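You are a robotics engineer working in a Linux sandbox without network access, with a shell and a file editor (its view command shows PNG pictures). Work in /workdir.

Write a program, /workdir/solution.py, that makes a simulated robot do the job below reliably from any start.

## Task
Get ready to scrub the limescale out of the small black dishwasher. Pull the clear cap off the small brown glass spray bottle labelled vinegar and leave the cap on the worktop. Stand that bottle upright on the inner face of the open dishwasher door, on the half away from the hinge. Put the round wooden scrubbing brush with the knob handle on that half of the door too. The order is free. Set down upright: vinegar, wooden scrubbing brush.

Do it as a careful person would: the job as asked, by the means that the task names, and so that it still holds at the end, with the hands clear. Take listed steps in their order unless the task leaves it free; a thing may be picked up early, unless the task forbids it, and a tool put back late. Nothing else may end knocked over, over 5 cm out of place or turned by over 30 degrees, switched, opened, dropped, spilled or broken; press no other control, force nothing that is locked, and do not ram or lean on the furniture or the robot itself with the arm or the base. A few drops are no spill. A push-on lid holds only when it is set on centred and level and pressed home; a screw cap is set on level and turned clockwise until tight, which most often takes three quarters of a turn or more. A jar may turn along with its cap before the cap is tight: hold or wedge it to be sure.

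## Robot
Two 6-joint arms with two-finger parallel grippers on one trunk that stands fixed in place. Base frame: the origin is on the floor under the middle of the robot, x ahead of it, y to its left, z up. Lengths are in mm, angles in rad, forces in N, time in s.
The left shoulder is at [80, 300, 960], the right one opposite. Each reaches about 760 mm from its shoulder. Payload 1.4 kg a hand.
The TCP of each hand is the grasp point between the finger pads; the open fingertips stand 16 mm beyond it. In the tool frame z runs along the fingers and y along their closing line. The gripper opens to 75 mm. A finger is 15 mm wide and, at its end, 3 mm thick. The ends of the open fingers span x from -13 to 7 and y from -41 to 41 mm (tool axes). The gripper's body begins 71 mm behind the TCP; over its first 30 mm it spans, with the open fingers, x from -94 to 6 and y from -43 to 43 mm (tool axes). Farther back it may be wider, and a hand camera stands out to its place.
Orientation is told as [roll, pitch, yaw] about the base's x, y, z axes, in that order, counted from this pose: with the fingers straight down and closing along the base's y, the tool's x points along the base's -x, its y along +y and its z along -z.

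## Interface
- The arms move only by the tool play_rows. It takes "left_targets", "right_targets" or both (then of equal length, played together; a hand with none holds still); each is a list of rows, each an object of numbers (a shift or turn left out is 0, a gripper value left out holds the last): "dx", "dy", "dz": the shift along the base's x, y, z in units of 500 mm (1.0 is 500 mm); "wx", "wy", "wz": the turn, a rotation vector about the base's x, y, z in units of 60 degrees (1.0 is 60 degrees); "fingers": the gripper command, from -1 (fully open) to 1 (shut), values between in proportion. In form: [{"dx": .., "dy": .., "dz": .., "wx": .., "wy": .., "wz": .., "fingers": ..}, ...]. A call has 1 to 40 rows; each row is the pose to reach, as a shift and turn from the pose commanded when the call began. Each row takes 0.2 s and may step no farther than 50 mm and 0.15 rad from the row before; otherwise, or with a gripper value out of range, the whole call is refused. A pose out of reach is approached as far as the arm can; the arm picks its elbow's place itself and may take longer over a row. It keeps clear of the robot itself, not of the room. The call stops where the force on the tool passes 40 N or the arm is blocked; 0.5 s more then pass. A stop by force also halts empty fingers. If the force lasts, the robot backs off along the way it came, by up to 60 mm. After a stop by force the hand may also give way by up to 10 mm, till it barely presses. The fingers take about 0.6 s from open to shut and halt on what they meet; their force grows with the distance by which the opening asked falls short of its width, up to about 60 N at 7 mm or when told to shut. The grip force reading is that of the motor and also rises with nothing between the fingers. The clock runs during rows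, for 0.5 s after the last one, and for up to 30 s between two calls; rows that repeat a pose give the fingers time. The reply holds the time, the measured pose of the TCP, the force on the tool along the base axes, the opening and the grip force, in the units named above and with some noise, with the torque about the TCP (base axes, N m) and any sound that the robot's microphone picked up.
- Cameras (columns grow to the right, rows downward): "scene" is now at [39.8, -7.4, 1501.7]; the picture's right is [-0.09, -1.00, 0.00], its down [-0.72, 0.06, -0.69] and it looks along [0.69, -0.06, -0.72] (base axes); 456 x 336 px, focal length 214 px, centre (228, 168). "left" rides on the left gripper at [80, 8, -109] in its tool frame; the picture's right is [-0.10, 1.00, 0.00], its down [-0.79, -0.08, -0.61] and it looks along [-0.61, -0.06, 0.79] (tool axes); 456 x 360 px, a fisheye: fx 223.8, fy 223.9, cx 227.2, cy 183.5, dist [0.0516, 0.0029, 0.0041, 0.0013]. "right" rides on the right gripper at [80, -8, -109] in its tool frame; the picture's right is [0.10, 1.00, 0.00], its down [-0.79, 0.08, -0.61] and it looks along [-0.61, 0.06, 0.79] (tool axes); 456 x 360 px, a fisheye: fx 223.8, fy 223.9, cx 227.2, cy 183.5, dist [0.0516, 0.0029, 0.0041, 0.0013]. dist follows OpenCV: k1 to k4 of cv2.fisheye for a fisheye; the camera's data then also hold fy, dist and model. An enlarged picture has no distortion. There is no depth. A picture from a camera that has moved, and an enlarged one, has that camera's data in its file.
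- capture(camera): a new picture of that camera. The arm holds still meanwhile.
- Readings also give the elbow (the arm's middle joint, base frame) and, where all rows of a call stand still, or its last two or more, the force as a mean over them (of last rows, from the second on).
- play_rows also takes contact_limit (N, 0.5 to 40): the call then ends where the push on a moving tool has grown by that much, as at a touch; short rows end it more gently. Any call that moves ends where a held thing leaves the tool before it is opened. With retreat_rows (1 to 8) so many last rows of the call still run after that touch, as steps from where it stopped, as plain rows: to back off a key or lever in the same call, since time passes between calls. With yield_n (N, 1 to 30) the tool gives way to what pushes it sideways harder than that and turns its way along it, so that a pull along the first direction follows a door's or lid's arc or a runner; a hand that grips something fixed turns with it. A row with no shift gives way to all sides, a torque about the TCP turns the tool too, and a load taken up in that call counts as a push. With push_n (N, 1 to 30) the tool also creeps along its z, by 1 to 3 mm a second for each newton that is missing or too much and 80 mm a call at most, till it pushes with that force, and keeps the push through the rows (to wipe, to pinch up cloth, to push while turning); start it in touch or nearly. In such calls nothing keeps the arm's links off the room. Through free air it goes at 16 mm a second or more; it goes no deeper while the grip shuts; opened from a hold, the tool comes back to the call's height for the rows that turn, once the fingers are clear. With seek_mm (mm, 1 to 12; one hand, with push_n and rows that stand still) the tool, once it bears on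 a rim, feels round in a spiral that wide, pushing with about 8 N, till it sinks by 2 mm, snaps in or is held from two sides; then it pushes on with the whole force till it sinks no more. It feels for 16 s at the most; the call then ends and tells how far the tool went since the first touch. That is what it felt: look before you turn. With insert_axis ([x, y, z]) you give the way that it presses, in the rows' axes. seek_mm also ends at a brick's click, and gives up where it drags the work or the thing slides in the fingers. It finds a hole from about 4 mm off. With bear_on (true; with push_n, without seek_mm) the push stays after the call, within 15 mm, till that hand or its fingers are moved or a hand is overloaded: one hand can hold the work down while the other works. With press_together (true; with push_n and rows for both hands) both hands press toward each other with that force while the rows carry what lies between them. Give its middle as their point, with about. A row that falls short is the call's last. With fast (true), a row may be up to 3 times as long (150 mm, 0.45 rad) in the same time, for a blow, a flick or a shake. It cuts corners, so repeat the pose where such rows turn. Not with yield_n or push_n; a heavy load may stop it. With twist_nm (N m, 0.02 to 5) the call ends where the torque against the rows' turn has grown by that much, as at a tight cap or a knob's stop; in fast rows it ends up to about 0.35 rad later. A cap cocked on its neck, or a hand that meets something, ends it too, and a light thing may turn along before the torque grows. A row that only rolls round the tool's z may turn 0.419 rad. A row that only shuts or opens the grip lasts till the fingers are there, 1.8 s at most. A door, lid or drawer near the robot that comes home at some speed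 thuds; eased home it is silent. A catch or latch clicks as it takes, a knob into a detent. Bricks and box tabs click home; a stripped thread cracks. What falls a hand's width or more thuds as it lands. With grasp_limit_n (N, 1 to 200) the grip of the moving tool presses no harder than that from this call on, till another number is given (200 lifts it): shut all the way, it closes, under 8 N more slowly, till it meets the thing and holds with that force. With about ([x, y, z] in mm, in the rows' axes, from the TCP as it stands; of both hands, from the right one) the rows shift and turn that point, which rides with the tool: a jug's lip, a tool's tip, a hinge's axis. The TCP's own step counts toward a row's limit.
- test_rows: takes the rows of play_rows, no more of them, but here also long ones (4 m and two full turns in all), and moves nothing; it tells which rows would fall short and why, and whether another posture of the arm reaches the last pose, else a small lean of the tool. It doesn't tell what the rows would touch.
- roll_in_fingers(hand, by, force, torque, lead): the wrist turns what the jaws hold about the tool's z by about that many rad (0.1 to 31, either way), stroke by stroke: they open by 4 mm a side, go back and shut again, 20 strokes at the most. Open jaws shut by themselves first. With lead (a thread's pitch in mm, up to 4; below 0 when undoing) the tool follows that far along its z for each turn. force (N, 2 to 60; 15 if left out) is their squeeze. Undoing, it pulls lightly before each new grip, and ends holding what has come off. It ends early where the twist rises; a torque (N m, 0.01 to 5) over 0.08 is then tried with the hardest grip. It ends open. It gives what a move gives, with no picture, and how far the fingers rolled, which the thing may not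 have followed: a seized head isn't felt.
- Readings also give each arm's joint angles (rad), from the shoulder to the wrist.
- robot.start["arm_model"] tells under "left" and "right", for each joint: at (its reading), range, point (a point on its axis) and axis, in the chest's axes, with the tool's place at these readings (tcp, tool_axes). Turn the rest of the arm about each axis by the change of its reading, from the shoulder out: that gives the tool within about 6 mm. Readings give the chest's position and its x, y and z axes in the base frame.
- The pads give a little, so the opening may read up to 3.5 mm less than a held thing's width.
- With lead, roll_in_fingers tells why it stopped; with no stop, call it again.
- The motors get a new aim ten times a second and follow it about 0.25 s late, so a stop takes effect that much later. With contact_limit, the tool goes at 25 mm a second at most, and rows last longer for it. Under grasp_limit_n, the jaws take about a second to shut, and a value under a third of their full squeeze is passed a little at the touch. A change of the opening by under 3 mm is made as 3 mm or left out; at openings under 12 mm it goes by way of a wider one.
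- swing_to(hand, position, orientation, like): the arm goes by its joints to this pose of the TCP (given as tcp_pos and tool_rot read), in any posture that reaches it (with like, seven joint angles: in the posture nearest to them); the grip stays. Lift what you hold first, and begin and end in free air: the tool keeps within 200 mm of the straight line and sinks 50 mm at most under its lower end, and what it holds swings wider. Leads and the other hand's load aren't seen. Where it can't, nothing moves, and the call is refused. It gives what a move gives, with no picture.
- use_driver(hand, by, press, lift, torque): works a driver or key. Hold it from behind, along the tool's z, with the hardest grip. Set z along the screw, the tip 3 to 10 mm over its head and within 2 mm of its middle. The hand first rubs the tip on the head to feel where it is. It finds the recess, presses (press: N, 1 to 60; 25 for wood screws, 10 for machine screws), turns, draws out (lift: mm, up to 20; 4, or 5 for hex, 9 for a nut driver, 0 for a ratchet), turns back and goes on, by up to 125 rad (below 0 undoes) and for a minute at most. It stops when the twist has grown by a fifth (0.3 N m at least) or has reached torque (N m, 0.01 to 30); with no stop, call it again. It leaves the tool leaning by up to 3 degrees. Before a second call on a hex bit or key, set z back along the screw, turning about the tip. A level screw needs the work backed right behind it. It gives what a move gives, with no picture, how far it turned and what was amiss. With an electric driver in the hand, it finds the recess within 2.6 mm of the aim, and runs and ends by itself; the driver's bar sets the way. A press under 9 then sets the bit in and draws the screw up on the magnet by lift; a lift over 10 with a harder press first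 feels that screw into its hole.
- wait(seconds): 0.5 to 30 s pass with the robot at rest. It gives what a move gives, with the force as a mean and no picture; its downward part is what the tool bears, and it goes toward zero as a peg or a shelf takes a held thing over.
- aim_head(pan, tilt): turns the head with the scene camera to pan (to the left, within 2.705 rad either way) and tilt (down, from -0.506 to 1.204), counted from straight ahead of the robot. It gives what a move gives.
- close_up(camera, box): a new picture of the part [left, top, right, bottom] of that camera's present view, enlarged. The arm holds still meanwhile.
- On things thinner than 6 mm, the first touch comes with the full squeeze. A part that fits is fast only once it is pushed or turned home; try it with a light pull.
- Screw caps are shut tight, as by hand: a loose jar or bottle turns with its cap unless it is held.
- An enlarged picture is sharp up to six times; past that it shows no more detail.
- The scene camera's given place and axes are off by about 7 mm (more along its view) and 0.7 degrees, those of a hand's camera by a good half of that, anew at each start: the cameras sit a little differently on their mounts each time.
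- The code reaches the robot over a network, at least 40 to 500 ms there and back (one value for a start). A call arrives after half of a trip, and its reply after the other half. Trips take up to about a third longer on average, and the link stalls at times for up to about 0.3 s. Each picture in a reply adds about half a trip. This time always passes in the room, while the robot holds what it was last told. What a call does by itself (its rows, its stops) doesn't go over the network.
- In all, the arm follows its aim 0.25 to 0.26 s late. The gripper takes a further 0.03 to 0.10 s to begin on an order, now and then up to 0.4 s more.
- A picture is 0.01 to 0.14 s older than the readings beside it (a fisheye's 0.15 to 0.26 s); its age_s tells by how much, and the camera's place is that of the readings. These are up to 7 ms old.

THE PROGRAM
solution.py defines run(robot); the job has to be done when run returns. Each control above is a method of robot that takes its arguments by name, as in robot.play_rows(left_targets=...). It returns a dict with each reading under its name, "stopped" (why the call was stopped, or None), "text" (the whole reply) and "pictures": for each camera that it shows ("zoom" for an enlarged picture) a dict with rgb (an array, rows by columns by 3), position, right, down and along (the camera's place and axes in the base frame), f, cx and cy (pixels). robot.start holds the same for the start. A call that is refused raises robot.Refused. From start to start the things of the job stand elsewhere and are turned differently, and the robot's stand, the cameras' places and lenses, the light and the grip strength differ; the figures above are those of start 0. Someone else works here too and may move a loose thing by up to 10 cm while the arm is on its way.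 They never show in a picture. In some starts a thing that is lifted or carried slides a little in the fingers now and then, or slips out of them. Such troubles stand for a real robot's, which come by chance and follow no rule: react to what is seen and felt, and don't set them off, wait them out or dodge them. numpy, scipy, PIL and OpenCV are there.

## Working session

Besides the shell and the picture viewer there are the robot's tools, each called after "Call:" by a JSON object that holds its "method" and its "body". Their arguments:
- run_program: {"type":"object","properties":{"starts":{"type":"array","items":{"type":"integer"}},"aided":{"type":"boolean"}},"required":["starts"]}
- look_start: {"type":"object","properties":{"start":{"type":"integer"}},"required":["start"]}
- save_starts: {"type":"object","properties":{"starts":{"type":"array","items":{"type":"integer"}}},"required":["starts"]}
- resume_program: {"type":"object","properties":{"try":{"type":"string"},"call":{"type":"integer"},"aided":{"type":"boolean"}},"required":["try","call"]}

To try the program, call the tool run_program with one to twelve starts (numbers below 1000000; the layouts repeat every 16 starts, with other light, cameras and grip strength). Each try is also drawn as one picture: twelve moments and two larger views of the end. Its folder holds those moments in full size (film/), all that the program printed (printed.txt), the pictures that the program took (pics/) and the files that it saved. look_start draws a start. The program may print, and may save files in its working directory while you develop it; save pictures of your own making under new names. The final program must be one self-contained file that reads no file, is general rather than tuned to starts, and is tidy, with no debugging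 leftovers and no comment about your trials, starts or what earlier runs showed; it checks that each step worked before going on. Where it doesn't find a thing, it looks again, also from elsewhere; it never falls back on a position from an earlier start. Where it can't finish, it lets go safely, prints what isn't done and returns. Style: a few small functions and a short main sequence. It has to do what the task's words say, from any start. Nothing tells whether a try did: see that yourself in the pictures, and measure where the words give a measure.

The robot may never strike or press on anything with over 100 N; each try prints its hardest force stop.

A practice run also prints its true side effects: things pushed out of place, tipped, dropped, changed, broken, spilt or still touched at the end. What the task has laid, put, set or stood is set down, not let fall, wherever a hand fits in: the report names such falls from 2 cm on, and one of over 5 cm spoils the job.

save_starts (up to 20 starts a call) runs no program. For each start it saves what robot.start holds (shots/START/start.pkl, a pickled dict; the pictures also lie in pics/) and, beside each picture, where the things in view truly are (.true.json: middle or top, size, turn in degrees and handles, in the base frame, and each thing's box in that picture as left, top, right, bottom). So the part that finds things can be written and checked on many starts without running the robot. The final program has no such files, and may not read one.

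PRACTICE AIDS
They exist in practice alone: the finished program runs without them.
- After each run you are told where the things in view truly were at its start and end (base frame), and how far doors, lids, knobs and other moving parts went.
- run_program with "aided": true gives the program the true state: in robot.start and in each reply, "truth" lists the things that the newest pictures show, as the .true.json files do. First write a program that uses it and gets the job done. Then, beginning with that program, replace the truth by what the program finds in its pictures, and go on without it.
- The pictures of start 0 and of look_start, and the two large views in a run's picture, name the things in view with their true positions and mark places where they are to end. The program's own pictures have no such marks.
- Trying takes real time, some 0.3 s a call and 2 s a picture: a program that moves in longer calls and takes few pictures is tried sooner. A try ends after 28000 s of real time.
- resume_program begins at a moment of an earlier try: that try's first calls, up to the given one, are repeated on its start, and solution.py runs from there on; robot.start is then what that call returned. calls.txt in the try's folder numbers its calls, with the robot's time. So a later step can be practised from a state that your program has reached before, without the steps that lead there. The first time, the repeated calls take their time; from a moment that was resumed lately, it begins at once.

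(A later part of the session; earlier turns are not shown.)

```bash
cd /workdir && cat src/b_arm.py
```

```text
# ---------------------------------------------------------------- the head and the arms

class Head:
    """The scene camera."""

    def __init__(self, robot):
        self.robot, self.place = robot, robot.start["pictures"]["scene"]["position"]
        self.error = np.zeros(3)  # of what it places straight ahead

    def look(self, point, radius):
        """Face a point and take a close-up of what lies within radius of it."""
        x, y, z = point - self.place
        self.robot.aim_head(pan=float(np.arctan2(y, x)), tilt=float(min(np.arctan2(-z, np.hypot(x, y)), 1.2)))
        view = self.robot.capture(camera="scene")["pictures"]["scene"]
        size = np.array(view["rgb"].shape[1::-1])
        half = size / size[1] * radius * view["f"] / np.linalg.norm(point - view["position"])
        middle = np.clip(project(view, point), half, size - half)
        box = [int(v) for v in np.r_[middle - half, middle + half]]
        return self.robot.close_up(camera="scene", box=box)["pictures"]["zoom"]

    def learn(self, seen, found):
        """Take in that what it saw at one place was found by a hand at another."""
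        self.error = turn(-azimuth(seen) * UP) @ (seen - found) * [1, 1, 0]

    def corrected(self, seen):
        return seen - 0.8 * turn(azimuth(seen) * UP) @ self.error


def attitude(heading, dip):
    """Tool axes with the closing line level."""
    return Rotation.from_euler("yz", [dip - 90, heading], degrees=True).as_matrix() @ FINGERS_DOWN


def ahead(axes):
    """The level direction in which the fingers point."""
    return unit(axes[:, 2] * [1, 1, 0])


def between(axes, other):
    return Rotation.from_matrix(other @ axes.T).as_rotvec()


def ramp(shift, spin, count):
    """Rows that make this shift and turn in count even steps, then rest."""
    whole = np.r_[np.divide(shift, 500), np.divide(spin, np.pi / 3)]
    return [dict(zip(("dx", "dy", "dz", "wx", "wy", "wz"), (whole * share).tolist()))
            for share in [*np.arange(1, count + 1) / count, 1]]


JOINT_STIFFNESS = np.array([80, 80, 80, 80, 10, 10, 10])  # N m per rad
PARKED = {"left": (np.array([330, 520, 1150]), attitude(30, 35)),
          "right": (np.array([400, -480, 1130]), attitude(-28, 25))}

Load = namedtuple("Load", "thing foot axes up")  # a held thing as it is seen, and what was up when it stood; in tool axes


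class Arm:
    """One arm with its gripper and camera. Its moves are reckoned from where it is read to be."""

    def __init__(self, robot, side):
        self.robot, self.side = robot, side
        self.model = {key: np.array(value) for key, value in robot.start["arm_model"][side].items()}
        self.base = self.model["point"][0] + robot.start["chest position"]
        self.mount_error = np.zeros(3)
        self.load = None
        self.note(robot.start)

    def note(self, reply):
        self.place = np.array(reply[self.side + "_tcp_pos"])
        self.axes = Rotation.from_euler("xyz", reply[self.side + "_tool_rot"]).as_matrix() @ FINGERS_DOWN
        self.gap = reply[self.side + "_finger_gap"]
        self.joints = np.array(reply[self.side + "_joint angles"])

    def bearing(self, point):
        return np.degrees(azimuth(point - self.base))

    def reaching(self, place, axes):
        """These tool axes, with the fingers raised as far as it takes to reach place."""
        while axes[2, 2] < 0:
            wrist = place - axes @ [44, 0, 240] - self.base
            if np.hypot(np.hypot(*wrist[:2]) - 20, wrist[2] - 41) < 508:
                break
            axes = turn(-0.01 * axes[:, 1]) @ axes
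        return axes

    def chain(self, joints):
        """For these joint angles: the tool's place and axes, and each joint's lever to the tool and axis."""
        spin, shift, points, axes = LEVEL, np.zeros(3), [], []
        for point, axis, angle in zip(self.model["point"], self.model["axis"], joints - self.model["at"]):
            points.append(spin @ point + shift)
            axes.append(spin @ axis)
            spin = spin @ turn(axis * angle)
            shift = points[-1] - spin @ point
        place = spin @ self.model["tcp"] + shift
        return place, spin @ self.model["tool_axes"].T, place - points, np.array(axes)

    def strained(self, joints, force):
        """The pose to command so that the soft joints, held at these angles, exert just this force."""
        levers, axes = self.chain(joints)[2:]
        return self.chain(joints + np.cross(axes, levers / 1000) @ force / JOINT_STIFFNESS)[:2]

    def play(self, rows, **options):
        reply = self.robot.play_rows(**{self.side + "_targets": rows}, **options)
        self.note(reply)
        if self.load and self.gap < 8:
            thing, self.load = self.load.thing, None
            raise Trouble(f"the {thing.name} slipped out of the {self.side} hand")
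        if reply["stopped"]:
            raise Trouble(f"the {self.side} arm {reply['stopped']}")

    def shift(self, by, spin=(0, 0, 0), step=30):
        self.play(ramp(by, spin, min(38, 1 + int(max(np.linalg.norm(by) / step, np.linalg.norm(spin) / 0.1)))))

    def move(self, place, axes, step=30):
        self.shift(place - self.place, between(self.axes, axes), step)

    def settle(self, place, axes, within=1.2):
        """Move, and make up for the joints' sag and friction; the last bit mostly by turning the wrist."""
        for _ in range(3):
            if np.linalg.norm(place - self.place) > 7 or np.linalg.norm(between(self.axes, axes)) > 0.05:
                self.move(place, axes, step=15)
        for _ in range(7):
            lever, miss = self.chain(self.joints)[2][4], place - self.place
            spin = np.cross(lever, miss) / (lever @ lever)
            if abs(miss @ unit(lever)) > within + 1:
                self.shift(miss, spin)
            elif np.linalg.norm(np.cross(spin, lever)) > within:
                self.shift(np.cross(spin, lever), spin)

    def rise(self, height):
        if self.place[2] < height:
            place = np.r_[self.place[:2], height]
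            self.move(place, self.reaching(place, self.axes), step=15)

    def park(self):
        place, axes = PARKED[self.side]
        if np.linalg.norm(place - self.place) > 30:
            self.rise(place[2] - 30)
            self.move(place, axes)

    def open(self, gap=75):
        self.load = None
        self.play([{"fingers": 1 - min(gap, 75) / 37.5}] * 2)

    def shut(self, force):
        self.play([{"fingers": 1}] * 3, grasp_limit_n=force)

    def release(self, wider=30):
        """Open the fingers and draw them back."""
        self.open(self.gap + wider)
        self.shift(20 * UP - 70 * self.axes[:, 2], step=15)

    def look(self):
        """A picture whose camera stands where it truly is relative to the fingers as read."""
        picture = self.robot.capture(camera=self.side)["pictures"][self.side]
        return dict(picture, position=picture["position"] - self.axes @ self.mount_error)

    def calibrate(self):
        """Measure the camera's mounting from the open fingers in its picture."""
        self.open()
        fit = match(self.look(), OPEN_FINGERS, self.place, [self.axes], grid([15] * 3, [1.5] * 3),
                    [5, 5, 5, 0.005, 0.005, 0.005])
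        if fit.score < CLEAR:
            raise Trouble(f"the {self.side} camera does not show its fingers")
        self.mount_error += (fit.origin - self.place) @ self.axes

    def held(self):
        """Where the held thing was last seen in the hand."""
        return Fit(self.place + self.axes @ self.load.foot, self.axes @ self.load.axes, 0)

    def hold(self, thing, fit, up=UP):
        self.load = Load(thing, (fit.origin - self.place) @ self.axes, self.axes.T @ fit.axes, up @ self.axes)

    def grip_point(self, fit):
        """The point of a thing's axis that lies between the fingers."""
        return fit.origin + fit.axes[:, 2] * ((self.place - fit.origin) @ fit.axes[:, 2])

    def check_load(self):
        """See how far the held thing has slid or swung in the fingers."""
        last = self.held()
        fit = locate(self.look(), self.load.thing, last.origin, last.axes, (8, 30, 15))
        if fit.score > FAINT:
            fit = fit._replace(origin=fit.origin + self.grip_point(last) - self.grip_point(fit))
            self.hold(self.load.thing, fit, fit.axes @ last.axes.T @ self.axes @ self.load.up)

    def carry(self, foot, heading):
        """Bring the held thing's foot to a place, upright as far as the reach allows."""
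        axes = turn(np.cross(self.axes @ self.load.up, UP)) @ self.axes
        axes = turn(UP * (np.radians(heading) - azimuth(axes[:, 2]))) @ axes
        axes = self.reaching(foot - axes @ self.load.foot, axes)
        self.settle(foot - axes @ self.load.foot, axes, within=7)
```

```bash
cd /workdir && cat src/c_task.py && cat src/z_debug.py && cat mk.sh && ls
```

```text
# ---------------------------------------------------------------- grasping, setting down, pulling

# Where a thing is taken, how wide it is there, and how far beyond the TCP its axis lies.
Grip = namedtuple("Grip", "height width beyond dip opening force standoffs")
KNOB = Grip(65, 30, 2, 22, 56, 40, (150, 90, 35))
COLLAR = Grip(95, 22, 3, 18, 50, 50, (150, 90, 35))
BODY = Grip(29, 43, 5, 15, 75, 60, (70, 30))
CAP_WALL = Grip(120, 20, 3, 42, 42, 25, (55, 25))


def close_in(arm, thing, foot, grip, axes, least):
    """Bring the open fingers round an upright thing, looking anew at each standoff; give its last fit."""
    def aim(fit):
        return fit.origin + fit.axes[:, 2] * grip.height - grip.beyond * axes[:, 2]

    fit, doubt = Fit(foot, LEVEL, 0), 60
    for back in [*grip.standoffs, 0, 0, 0, 0]:
        target, span = aim(fit), np.clip(back, 20, 110)
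        arm.settle(target - back * ahead(axes) + back / 8 * UP, axes, within=1.2 + back / 15)
        fit = locate(arm.look(), thing, fit.origin, LEVEL, (span, min(span, 35), span))
        if fit.score < least or np.linalg.norm(aim(fit) - target) > doubt:
            raise Trouble(f"the {thing.name} is not where the {arm.side} hand expected it")
        if np.linalg.norm(aim(fit) - arm.place) < 3.5:
            return fit
        axes, doubt = turn(ahead(axes) * -(axes[:, 1] @ fit.axes[:, 2])) @ axes, 25
    raise Trouble(f"the {arm.side} hand does not come to rest at the {thing.name}")


def grasp(arm, thing, foot, grip, axes, least):
    """Take hold of a thing, or else draw the hand back."""
    try:
        arm.open(grip.opening)
        arm.hold(thing, close_in(arm, thing, foot, grip, axes, least))
        arm.shut(grip.force)
        if abs(arm.gap - grip.width) > 4:
            raise Trouble(f"the {arm.side} hand has a bad hold of the {thing.name}")
    except Trouble:
        arm.release(12)
        raise


def touch_down(arm, level):
    """Lower the load in small steps till it stops sinking; tell whether that is at the given level."""
    heights = [arm.place[2]]
    while len(heights) < 6 or heights[-4] - heights[-1] > 3:
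        if arm.held().origin[2] < level - 25:
            return False
        arm.shift(-4 * UP)
        heights.append(arm.place[2])
    arm.shift(8 * UP)
    return arm.held().origin[2] < level + 35


def set_down(arm, spot, heading, over):
    """Carry the load that far over a spot, lower it till it stands there, and take the hand away."""
    arm.rise(spot[2] + over + (arm.place - arm.held().origin)[2])
    for height in (over, 45):
        arm.check_load()
        arm.carry(spot + height * UP, heading)
    if not touch_down(arm, spot[2]):
        raise Trouble(f"the {arm.load.thing.name} found no footing")
    arm.release()
    arm.park()


def pull_apart(robot, left, right):
    """Draw the hands apart along the bottle's axis, harder and harder; tell whether something gave."""
    pulls = [(arm, arm.joints, sign * arm.held().axes[:, 2]) for arm, sign in ((left, -1), (right, 1))]
    parted = right.place[2] - left.place[2] + 40
    for force in range(0, 38, 2):
        rows = {}
        for arm, joints, way in pulls:
            (place, axes), (next_place, next_axes) = (arm.strained(joints, way * f) for f in (force, force + 2))
            rows[arm.side + "_targets"] = ramp(next_place - place, between(axes, next_axes), 1)
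        reply = robot.play_rows(**rows)
        left.note(reply)
        right.note(reply)
        if reply["stopped"] or right.place[2] - left.place[2] > parted:
            break
    return right.place[2] - left.place[2] > parted


def clear_heading(arm, foot, others):
    """The heading nearest to straight out at which the hand passes the other things."""
    backs = np.arange(0, 281, 20)
    widths = np.minimum(32 + 0.4 * backs, 58) + 23

    def worth(heading):
        hand = foot - np.outer(backs, ahead(attitude(heading, 0)))
        room = min([25] + [(np.linalg.norm(hand - other, axis=1) - widths).min() for other in others])
        return room - 0.3 * abs(heading - arm.bearing(foot))

    return max(arm.bearing(foot) + np.arange(-40, 41, 5), key=worth)


def standing(picture, things, middle, span, least):
    """The feet of those things that the picture shows upright on a level surface, within span of middle."""
    offsets, slack = grid([span, span, 0], [3, 3, 1]), [10, 10, 0, 0, 0, 0]
    fits = {thing: match(picture, thing.shape, middle, [LEVEL], offsets, slack) for thing in things}
    return {thing: fit.origin for thing, fit in fits.items() if fit.score > least}


# ---------------------------------------------------------------- the job

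WORKTOP_VIEW = np.array([640.0, -220.0, WORKTOP_Z])  # the middles of the areas that are searched
DOOR_VIEW = np.array([600.0, 220.0, DOOR_Z])
MEETING = np.array([280.0, -40.0, 1040.0])  # in free air between the arms
# Near the door's free edge, so that the left hand's camera hangs clear beyond it.
DOOR_SPOTS = {BRUSH: [-12, -62, 0], BOTTLE: [-18, 55, 0]}
GOALS = {CAP: "the cap pulled off and left on the worktop",
         BOTTLE: "the vinegar bottle upright on the outer half of the door",
         BRUSH: "the scrubbing brush upright on the outer half of the door"}


class Job:
    """The job's state and steps. Each step can be begun anew after a trouble."""

    def __init__(self, robot):
        self.robot, self.head = robot, Head(robot)
        self.left, self.right = Arm(robot, "left"), Arm(robot, "right")
        self.door = self.vacant = None
        self.capped, self.cap_grip = True, CAP_WALL
        self.undone, self.spots = set(GOALS), {}

    def advance(self):
        """Take the step that follows from what the hands hold."""
        in_right = self.right.load and self.right.load.thing
        if not self.door:
            self.get_ready()
        elif in_right is BRUSH:
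            self.stand_on_door(self.right)
        elif in_right is BOTTLE:
            self.hand_over()
        elif in_right is CAP:
            self.put(self.right, *self.vacant, 160)
        elif self.left.load and self.capped:
            self.uncap()
        elif self.left.load:
            self.stand_on_door(self.left)
        else:
            self.review()
            if self.undone:
                self.pick_nearest()

    def get_ready(self):
        """Raise the arms out of the head's view, and measure their cameras and the door."""
        for arm in (self.right, self.left):
            arm.move(np.array([240, arm.place[1], arm.place[2] + 20]), arm.axes)
            arm.rise(1030)
            arm.move(*PARKED[arm.side])
            arm.calibrate()
        for picture in self.views(self.left, DOOR_VIEW):
            door = match(picture, DOOR, DOOR_VIEW - [70, 0, 0], [LEVEL], grid([180, 200, 0], [4, 4, 1]),
                         [10, 10, 0, 0, 0, 0.03])
            if door.score > CLEAR:
                self.door = door
                return
        raise Trouble("the open door is not to be seen")

    def views(self, arm, middle):
        """Pictures of a surface: by the head, then by the arm's camera from two sides."""
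        yield self.head.look(middle + 40 * UP, 270)
        for side in (-20, 20):
            axes = attitude(arm.bearing(middle) + side, 50)
            arm.move(middle * [1, 1, 0] + 1130 * UP - 260 * ahead(axes), axes)
            picture = arm.look()
            arm.park()
            yield picture

    def search(self):
        """Where the things that are still to be fetched stand on the worktop."""
        for picture in self.views(self.right, WORKTOP_VIEW):
            feet = standing(picture, self.undone - {CAP}, WORKTOP_VIEW, 260, SURE)
            if feet:
                return feet
        raise Trouble("nothing that is still wanted is seen standing on the worktop")

    def pick_nearest(self):
        """Lift the nearer of the things with the right hand."""
        arm, feet = self.right, self.search()
        thing = min(feet, key=lambda thing: np.linalg.norm(feet[thing] - arm.base))
        foot, grip = feet.pop(thing), KNOB if thing is BRUSH else COLLAR
        heading = clear_heading(arm, foot, feet.values())
        axes = arm.reaching(foot + (grip.height + 20) * UP, attitude(heading, grip.dip))
        for height in (220, grip.height + 30):
            arm.move(foot + height * UP - grip.standoffs[0] * ahead(axes), axes)
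        now = standing(self.head.look(foot + 50 * UP, 200), [thing], foot, 120, SURE).get(thing)
        if now is not None and np.linalg.norm(now - foot) > 15:
            raise Trouble(f"the {thing.name} has been moved")
        grasp(arm, thing, foot + 10 * UP, grip, axes, CLEAR)
        if now is not None:
            self.head.learn(now, arm.grip_point(arm.held()))
        self.vacant = self.vacant or (foot, heading)
        arm.shift(70 * UP - 5 * ahead(axes), -0.08 * axes[:, 1], step=15)

    def hand_over(self):
        """Pass the bottle from the right hand to the left."""
        self.right.rise(1120)
        self.left.move(MEETING + [0, 170, 70], attitude(-85, BODY.dip))
        self.right.check_load()
        self.right.carry(MEETING, 90)
        grasp(self.left, BOTTLE, self.right.held().origin, BODY, attitude(-90, BODY.dip), FAINT)
        self.right.release(12)

    def uncap(self):
        """Pull the cap off the bottle in the left hand."""
        left, right = self.left, self.right
        left.carry(MEETING, -90)
        grasp(right, CAPPED, left.held().origin, self.cap_grip, attitude(90, CAP_WALL.dip), FAINT)
        parted = pull_apart(self.robot, left, right)
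        if left.gap < BODY.width - 10:
            left.open()
            right.load = right.load._replace(thing=BOTTLE)
            raise Trouble("the bottle came along with its cap")
        if not parted or right.gap < CAP_WALL.width - 5:
            right.release(12)
            self.cap_grip = self.cap_grip._replace(force=self.cap_grip.force + 10)
            raise Trouble("the cap did not come off")
        self.capped = False
        right.load = right.load._replace(thing=CAP, foot=right.load.foot + right.load.axes[:, 2] * CAP_PROFILE[0][1])
        right.shift(20 * UP - 70 * ahead(right.axes))
        left.carry(MEETING, -90)

    def put(self, arm, spot, heading, over):
        """Set the load on a spot that the head has seen; each further try goes a little less far."""
        thing = arm.load.thing
        tried = self.spots.get(thing) is not None
        self.spots[thing] = spot - 12 * tried * ahead(attitude(heading, 0))
        set_down(arm, self.head.corrected(self.spots[thing]), heading, over)

    def stand_on_door(self, arm):
        spot = self.door.origin + self.door.axes @ DOOR_SPOTS[arm.load.thing]
        if arm is self.left:
            self.put(arm, spot, 0, 160)
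        else:
            self.put(arm, spot, arm.bearing(spot), 75)

    def review(self):
        """With the hands clear, see which things stand where they were put."""
        self.right.park()
        self.left.park()
        self.undone = set(GOALS)
        for thing, spot in self.spots.items():
            self.undone -= set(standing(self.head.look(spot + 40 * UP, 150), [thing], spot, 36, CLEAR))

    def give_up(self):
        """Set down what the hands still hold, and draw them back."""
        if self.right.load:
            self.put(self.right, *self.vacant, 160)
        self.right.park()
        if self.left.load:
            self.stand_on_door(self.left)
        self.review()


def run(robot):
    job, troubles = Job(robot), 0
    while job.undone and troubles < 10:
        try:
            if troubles < 7:
                job.advance()
            else:
                job.give_up()
                break
        except (Trouble, robot.Refused) as trouble:
            print(f"Trouble: {trouble}")
            troubles += 1
    for thing in job.undone:
        print(f"Not done: {GOALS[thing]}")


# DEBUG
import pickle as _pk, traceback as _tb
_run, _match, _LOG = run, match, []
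class _Spy:
    def __init__(s, r): s._r = r; s.start = r.start; s.Refused = r.Refused; s.n = 0; s.k = 0
    def __getattr__(s, name):
        def f(**k):
            s.n += 1
            r = getattr(s._r, name)(**k)
            for p in r["pictures"].values(): p["call"] = s.n; p["k"] = s.k; s.k += 1
            _LOG.append(("call", s.n, name, k, {a: b for a, b in r.items() if a != "pictures"}, [x.name for x in _tb.extract_stack()[:-1]]))
            return r
        return f
def match(picture, shape, origin, attitudes, offsets, slack):
    fit = _match(picture, shape, origin, attitudes, offsets, slack)
    name = [k for k, v in globals().items() if v is shape or (isinstance(v, Thing) and v.shape is shape)][0]
    _LOG.append(("fit", picture.get("call", 0), name, {a: b for a, b in picture.items() if a != "rgb"}, tuple(fit), origin))
    return fit
_print = print
def print(*a): _LOG.append(("print", 0, " ".join(map(str, a)))); _print(*a)
def run(robot):
    try: _run(_Spy(robot))
    except Trouble as e: print("TROUBLE", e)
    finally: _pk.dump(_LOG, open("log.pkl", "wb"))
cd /workdir; cat src/a_vision.py src/b_arm.py src/c_task.py > solution.py; [ "$1" = final ] || cat src/z_debug.py >> solution.py; python3 -c "import solution"; wc -l solution.py
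dbg.py
ed.py
ev.py
ev1.py
ev2.py
ev3.py
fit0.py
lib0.py
mk.sh
mkset.py
mont.py
pics
runs
shots
show.py
solution.py
src
src_008
start0
stats.py
t1.py
t2.py
t3.py
t4.py
t5.py
t6.py
tmp
trb.py
```

```bash
cd /workdir && ls runs | tail -12 && ls runs/013_start15 && cat show.py trb.py stats.py ed.py && cat ev3.py mkset.py
```

```text
009_start3
010_start10
011_start1
011_start10
011_start3
012_start1
013_start1
013_start12
013_start15
013_start6
013_start7
013_start9
calls.txt
film
film.png
log.pkl
pics
printed.txt
solution.py
# show.py RUN [from to] [f]: log listing ; writes tmp/m.png with fits when 'p' given
import sys, os
from dbg import *
def rundir(a): return f'/workdir/runs/{a}' if os.path.isdir(f'/workdir/runs/{a}') else sorted(glob.glob(f'/workdir/runs/{a}*'))[-1]
def tr(r):
    return {t['name']:t for t in r.get('truth',[])}
NAMES={'CAPPED':'vinegar mister','BOTTLE':'vinegar mister','BRUSH':'wooden scrubbing brush','CAP':'vinegar mister cap'}
def pic(d,e):
    c=dict(e[3]); c['rgb']=cv2.imread(sorted(f for f in glob.glob(f'{d}/pics/*.png') if '/000_' not in f)[c['k']])[...,::-1].copy(); return c
if __name__=='__main__':
    d=rundir(sys.argv[1]); mode=sys.argv[2]; lo,hi=(int(sys.argv[3]),int(sys.argv[4])) if len(sys.argv)>3 else (0,9999)
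    L=pickle.load(open(d+'/log.pkl','rb')); T={}; ims=[]
    for e in L:
        if e[0]=='call': T.update(tr(e[4])); n=e[1]
        if not lo<=n<=hi: continue
        if e[0]=='print': print('   PRINT',n,e[2])
        if e[0]=='call' and 'c' in mode and e[2] in('play_rows','wait'):
            r=e[4]; s=f"{e[1]} {[x for x in e[5] if x not in ('play','shift','move','settle')][-1][:7]}"
            for h in ('left','right'):
                if h+'_targets' in e[3] or e[2]=='wait':
                    row=e[3].get(h+'_targets',[{}])[-1]
                    f=lambda v,p=1:','.join(f'{x:.{p}f}' for x in v)
                    s+=f" {h[0].upper()} d{f([row.get(k,0)*500 for k in ('dx','dy','dz')],0)} p{f(r[h+'_tcp_pos'])} r{f(np.degrees(r[h+'_tool_rot']))} F{f(r.get(h+'_mean force',r[h+'_ft_force']))} g{r[h+'_finger_gap']}"
            print(s,r['stopped'] or '',*[k[:30]+str(v)[:70] for k,v in r.items() if 'reach' in k or 'sound' in k or 'hear' in k])
        if e[0]=='fit':
            o,ax,sc=e[4]; t=T.get(NAMES.get(e[2]))
            if 'f' in mode: print('  FIT',e[1],e[2],'hand' if 'dist' in e[3] else 'head',o,'d',o-e[5],'lean',np.degrees(ax[:2,2]),round(sc,2),*(('true',t['centre'][:2]+t['foot_top_z'][:1],t['tilt']) if t else ()))
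            if 'p' in mode:
                c=pic(d,e); sh=globals()[e[2]]; im=draw(c,getattr(sh,'shape',sh),e[4])
                if 'dist' in c: im=np.ascontiguousarray(im[::-1,::-1])
                cv2.putText(im,f'{e[1]} {sc:.2f}',(5,20),0,.6,(0,255,255),2); ims.append(im)
    if ims: mont('tmp/m.png',ims,4 if len(ims)<=12 else 6,1 if len(ims)<=12 else .7)
# trb.py RUNPREFIX [nfits] : fits before each trouble
from show import *
ims=[]; nf=int(sys.argv[2]) if len(sys.argv)>2 else 1
for d in sorted(glob.glob(f'/workdir/runs/{sys.argv[1]}*')):
    L=pickle.load(open(d+'/log.pkl','rb')); fits=[]; T={}; cnt=0
    for e in L:
        if e[0]=='call': T.update(tr(e[4]))
        if e[0]=='fit': fits.append((e,T.get(NAMES.get(e[2]))))
        if e[0]=='print' and cnt<3 and fits:
            cnt+=1; print(d[-8:],e[2])
            for f,t in fits[-nf:]:
                o,ax,sc=f[4]
                print('   ',f[1],f[2],o,'d',o-f[5],'lean',np.degrees(ax[:2,2]),round(sc,2),*((t['centre'][:2]+t['foot_top_z'][:1],t['tilt']) if t else ()))
                c=pic(d,f); sh=globals()[f[2]]; im=draw(c,getattr(sh,'shape',sh),f[4])
                if 'dist' in c: im=np.ascontiguousarray(im[::-1,::-1])
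                cv2.putText(im,f'{d.split("start")[1]}:{f[1]} {sc:.2f}',(5,20),0,.6,(0,255,255),2); ims.append(im)
            fits=[]
if ims: mont('tmp/m.png',ims,4 if len(ims)<=12 else 6,1 if len(ims)<=12 else .7)
# per-run summary of touch-downs, pulls and slides
from show import *
for d in sorted(sum((glob.glob(f'/workdir/runs/{p}*') for p in sys.argv[1:]),[])):
    L=[e for e in pickle.load(open(d+'/log.pkl','rb')) if e[0]=='call']; print(d.split('/')[-1]); z=[]; T={}; n=0; prev=None
    for e in L:
        r=e[4]; T.update(tr(r))
        if e[2]!='play_rows': continue
        side='left' if 'left_targets' in e[3] else 'right'
        if 'touch_down' in e[5]:
            if not z: z=[prev[side+'_tcp_pos'][2]]
            z.append(r[side+'_tcp_pos'][2]); g=r[side+'_finger_gap']
            t=tr(r).get(NAMES['BOTTLE' if g>38 else 'BRUSH' if g>25 else 'CAP'])
        elif z:
            print('  ',side[0],g,' '.join(f'{x:.0f}' for x in -np.diff(z)),'|',(t['foot_top_z'][0],t['tilt']) if t else ''); z=[]
        if 'pull_apart' in e[5]:
            n+=1
            if r.get('heard'): print('   pull',n,r['heard'],'F',prev['left_ft_force'][2],'L',r['left_tcp_pos'],r['left_finger_gap'],r['right_finger_gap'])
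        elif r.get('heard') or r['stopped'] or any('reach' in k for k in r): print('  ',e[1],e[5][-4:-1],r.get('heard'),r['stopped'],[str(v)[:60] for k,v in r.items() if 'reach' in k])
        prev=r
def sub(path,*pairs):
    s=open(path).read()
    for a,b in pairs:
        assert s.count(a)==1,(path,a,s.count(a))
        s=s.replace(a,b)
    open(path,'w').write(s)
from show import *
from ev import V
exec(open('ev2.py').read().split('for nm')[0].split('\n',2)[2])
R={}
for d in sorted(sum((glob.glob(f'/workdir/runs/{p}*') for p in sys.argv[1:]),[])):
    for e in pickle.load(open(d+'/log.pkl','rb')):
        if e[0]=='call': last=e
        if e[0]=='fit' and 'grasp' not in last[5]:
            c=pic(d,e); sh=globals()[e[2]]; sh=V['nolabel'] if e[2]=='BOTTLE' else getattr(sh,'shape',sh)
            k=(e[2],'hand' if 'dist' in c else 'door' if e[4][0][2]>1000 else 'top',last[3].get('camera'))
            R.setdefault(k,[]).append(agreement(c,fld(c,.8,.5),sh,*e[4][:2],np.zeros((1,3)))[0])
for k,v in R.items(): print(k,len(v),(np.sort(v)[:6]*100).round(),round(np.median(v)*100))
# dataset of hand-camera looks in close_in with a reference place
from show import *
out=[]
for d in sorted(sum((glob.glob(f'/workdir/runs/{p}*') for p in sys.argv[1:]),[])):
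    L=pickle.load(open(d+'/log.pkl','rb')); T={}; rows=[]; off={}
    for e in L:
        if e[0]=='call':
            T.update(tr(e[4])); last=e
            if 'shut' in e[5] and rows: r=rows[-1]; off[r['key']]=r['mid']-r['true']
        if e[0]=='fit' and 'dist' in e[3] and e[2] in('BOTTLE','BRUSH','CAPPED') and ('grasp' in last[5]):
            t=T[NAMES[e[2]]]; h=47 if e[2]=='BRUSH' else 55
            kind='brush' if e[2]=='BRUSH' else 'cap' if 'uncap' in last[5] else 'over' if 'hand_over' in last[5] else 'pick'
            rows.append(dict(run=d.split('/')[-1],call=e[1],key=kind,pic=pic(d,e),prior=e[5],true=np.array(t['centre']),h=h,mid=e[4][0]+e[4][1][:,2]*h,score=e[4][2]))
    for r in rows:
        if r['key'] not in off: off[r['key']]=[x for x in rows if x['key']==r['key']][-1]['mid']-[x for x in rows if x['key']==r['key']][-1]['true']
        r['ref']=r['true']+off[r['key']]; out.append(r)
    print(d.split('/')[-1],{k:v.round() for k,v in off.items()})
pickle.dump(out,open('tmp/set.pkl','wb')); print(len(out))
```

View /workdir/start0/pics/000_scene.png

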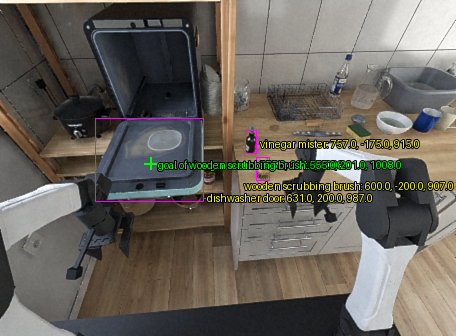

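```bash
cd /workdir && cat ev.py ev1.py ev2.py dbg.py && python3 stats.py 013 && cat runs/013_start15/printed.txt
```

```text
from dbg import *
import sys
from multiprocessing import Pool
S=pickle.load(open('tmp/set.pkl','rb'))
def without(shape,lo,hi,keep=0):
    def f(eye):
        p,t=shape(eye); m=(p[:,2]<lo)|(p[:,2]>hi)
        if keep: m|=np.arange(len(p))%keep==0
        return p[m],t[m]
    return f
ONE=turned(BOTTLE_PROFILE[:9],CAP_PROFILE)
V={'bottle':BOTTLE.shape,'nolabel':without(BOTTLE.shape,11,52),'cap1':without(ONE,11,52),'both':without(turned(BOTTLE_PROFILE,CAP_PROFILE),11,52),'capped':without(CAPPED.shape,11,52)}
VB={'brush':BRUSH.shape}
def one(a):
    i,name=a; r=S[i]; c=r['pic']; shape={**V,**VB}[name]; cv2.setNumThreads(1)
    foot=r['ref']-r['h']*UP
    ray=r['ref']-c['position']; view,side=unit(ray),unit(np.cross(ray,UP)); D=np.linalg.norm(ray); step=2.5*D/c['f']
    w=np.clip(D-130,30,90)
    offs=grid((w,min(w,50),w),[step,step,D/25])@[side,np.cross(side,view),view]
    at=[turn(view*x) for x in np.radians([-8,-4,0,4,8])]
    near=np.linalg.norm(offs,axis=1)<18
    sl=[10,10,10,.04,.04,0]
    g=match(c,shape,foot,at,offs[near],sl); gm=g.origin+g.axes[:,2]*r['h']
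    far=np.linalg.norm(offs+r['ref']-gm,axis=1)>25
    b=match(c,shape,foot,at,offs[far],sl); bm=b.origin+b.axes[:,2]*r['h']
    return g.score,(gm-r['ref'])@view,b.score if np.linalg.norm(bm-gm)>15 else 0,g,b
if __name__=='__main__':
  with Pool(4) as P:
    for key,names in (('brush',VB),('pick',['bottle','nolabel','cap1','both']),('over',V),('cap',['cap1','both','capped'])):
        idx=[i for i,r in enumerate(S) if r['key']==key]
        for n in names:
            R=np.array([x[:3] for x in P.map(one,[(i,n) for i in idx])])
            print(key,n,len(idx),'true',(np.percentile(R[:,0],[0,10,50])*100).round(),'false',(np.percentile(R[:,2],[90,100])*100).round(),'margin',(np.sort(R[:,0]-R[:,2])[:4]*100).round(),'along sd',R[:,1].std().round(1),flush=True)
import os; os.environ['OMP_NUM_THREADS']=os.environ['OPENBLAS_NUM_THREADS']='1'
from ev import *
def cands(a):
    i,name=a; r=S[i]; c=r['pic']; shape={**V,**VB}[name]; cv2.setNumThreads(1)
    foot=r['ref']-r['h']*UP
    ray=r['ref']-c['position']; view,side=unit(ray),unit(np.cross(ray,UP)); D=np.linalg.norm(ray); step=2.5*D/c['f']
    w=np.clip(D-130,30,90)
    offs=grid((w,min(w,50),w),[step,step,D/25])@[side,np.cross(side,view),view]
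    at=[turn(view*x) for x in np.radians([-5,0,5])]
    F=edge_field(c,1.6); sc=np.array([agreement(c,F,shape,foot,a,offs) for a in at]); out=[]
    for k in range(5):
        a,j=np.unravel_index(sc.argmax(),sc.shape); rough=sc[a,j]
        out.append((rough,tuple(refine(c,shape,foot+offs[j],at[a],[10,10,10,.04,.04,0]))))
        sc[:,np.linalg.norm(offs-offs[j],axis=1)<20]=-1
    return out
if __name__=='__main__':
    jobs=[(i,n) for i,r in enumerate(S) for n in (['brush'] if r['key']=='brush' else ['both']) if (r['run'],r['key'])!=('009_start3','brush')]
    with Pool(2) as P: pickle.dump(dict(zip(jobs,P.map(cands,jobs))),open('tmp/cands.pkl','wb'))
from ev import *
C=pickle.load(open('tmp/cands.pkl','rb'))
def fld(c,blur,nms,k=5,eps=1,gamma=1):
    lab=cv2.cvtColor((np.float32(c["rgb"])/255)**gamma,cv2.COLOR_RGB2Lab); lab=cv2.GaussianBlur(lab*np.float32([1,1.5,1.5]),(0,0),blur)
    gx,gy=(cv2.Sobel(lab,cv2.CV_32F,*o,scale=blur/8) for o in((1,0),(0,1)))
    xx,yy,xy=((a*b).sum(2) for a,b in((gx,gx),(gy,gy),(gx,gy))); e=xx+yy
    m=cv2.dilate(e,np.ones((k,k)))
    return np.dstack([xx-yy,2*xy])/(e**(1-nms)*m**nms+eps)[...,None]
for nm,kw in dict(now=(1,0),half=(1,.5),half3=(1,.5,3),full3=(1,1,3),h7=(.7,.5),n7=(.7,0),eps4=(1,.5,5,4),eps03=(1,.5,5,.3),gam=(1,.5,5,1,.6)).items():
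    R={}
    for (i,n),cs in C.items():
        r=S[i]; F=fld(r['pic'],*kw); shape={**V,**VB}[n]; g=b=0
        for rough,(o,ax,_) in cs:
            s=agreement(r['pic'],F,shape,o,ax,np.zeros((1,3)))[0]; d=o+ax[:,2]*r['h']-r['ref']
            view=unit(r['ref']-r['pic']['position'])
            if abs(d@view)<12 and np.linalg.norm(d)<25: g=max(g,s)
            elif np.linalg.norm(d)>18: b=max(b,s)
        R.setdefault(r['key'],[]).append((g,b))
    for k,v in R.items():
        v=np.array(v); f=lambda x:(x*100).round().astype(int)
        print(nm,k,'miss',(v[:,0]==0).sum(),end=' '); v=v[v[:,0]>0]
        print('true',f(np.percentile(v[:,0],[0,10,50])),'false',f(np.percentile(v[:,1],[90,100])),'ratio',f(np.sort(v[:,1]/v[:,0])[::-1][:4]))
import numpy as np,cv2,pickle,json,glob,time
from mont import mont
from lib0 import loadpic,tool_axes
exec(open('/workdir/src/a_vision.py').read())
np.set_printoptions(precision=1,suppress=True,linewidth=200)
def draw(c,shape,fit,k=1,im=None):
    if im is None: im=cv2.resize(np.ascontiguousarray(c['rgb'][...,::-1]),None,fx=k,fy=k,interpolation=cv2.INTER_CUBIC)
    for u in project(c,outline(c,shape,fit[0],fit[1])[0]): cv2.circle(im,(int(u[0]*k),int(u[1]*k)),1,(0,255,0),-1)
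    return im
def truth(s): return {t['name']:t for t in json.load(open(f'/workdir/shots/{s%16}/pics/000_scene.true.json'))['things']}
013_start1
   pull 6 pop F 6.4 L [257.0, -7.2, 1006.1] 43.0 20.5
   r 20.3 4 4 4 4 4 5 4 3 4 3 -0 0 0 -0 | (860.0, 4)
   l 43.0 4 4 2 3 4 0 0 0 -0 | (1007.0, 3)
   r 29.3 1 13 6 3 1 -0 0 | (1008.0, 9)
013_start12
   r 29.3 7 9 2 -0 0 0 | (1009.0, 5)
   103 ['close_in', 'settle', 'shift'] None None ['row 1 (row 1: joint 4 at its end (1 is at the shoulder); sho']
   105 ['close_in', 'settle', 'shift'] None None ['row 1 (row 1: joint 4 at its end (1 is at the shoulder); sho']
   pull 4 pop F 3.5 L [268.0, -22.4, 1035.3] 43.3 20.9
   120 ['advance', 'uncap', 'shift'] None None ['row 3 (row 3: joint 4 at its end (1 is at the shoulder); sho']
   r 19.4 5 4 4 4 2 5 4 5 2 0 -0 -0 | (860.0, 2)
   l 43.3 4 3 4 3 2 4 3 2 4 4 5 3 4 4 3 0 -0 -0 -0 | (1007.0, 9)
013_start15
   r 29.6 -1 6 9 5 7 4 7 2 -1 -1 0 | (1010.0, 10)
   r 21.1 5 3 6 3 4 4 4 4 5 3 4 4 2 -0 0 -0 | (964.0, 2)
013_start6
   79 ['close_in', 'settle', 'shift'] None None ['row 1 (row 1: joint 4 at its end (1 is at the shoulder); sho']
   80 ['close_in', 'settle', 'shift'] None None ['row 1 (row 1: joint 4 at its end (1 is at the shoulder); sho']
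   88 ['uncap', 'grasp', 'shut'] pop None []
   r 19.5 0 6 1 4 4 4 4 4 0 0 0 -1 | (860.0, 4)
   l 43.6 4 3 4 4 5 3 4 1 0 -0 -0 | (1008.0, 3)
   r 29.3 12 11 1 0 0 -13 | (1022.0, 1)
013_start7
   r 29.2 6 2 5 2 5 4 4 4 4 6 3 4 4 4 3 1 0 0 -0 | (1008.0, 2)
   pull 5 pop F 7.1 L [259.6, -13.2, 1001.5] 43.7 20.7
   r 20.7 4 4 4 5 3 4 4 4 4 3 5 4 4 4 2 0 0 -0 | (861.0, 4)
   l 43.3 4 5 3 4 3 3 4 3 1 0 0 -0 | (1006.0, 7)
013_start9
   r 29.2 2 8 7 7 6 4 6 1 -1 -1 0 | (1013.0, 11)
   pull 5 pop F 7.3 L [263.4, -10.4, 1004.5] 42.2 20.7
   r 20.7 6 3 5 3 4 4 3 4 5 4 4 3 4 4 0 0 0 -0 | (860.0, 5)
   l 42.2 5 3 3 3 3 3 3 2 2 5 4 3 4 0 -0 -0 -0 | (1008.0, 1)
Trouble: the bottle is not where the left hand expected it
Trouble: the bottle is not where the left hand expected it
Trouble: the bottle is not where the left hand expected it
Trouble: the bottle is not where the left hand expected it
Trouble: the bottle is not where the left hand expected it
Trouble: the bottle is not where the left hand expected it
Trouble: the bottle is not where the left hand expected it
Not done: the cap pulled off and left on the worktop
```

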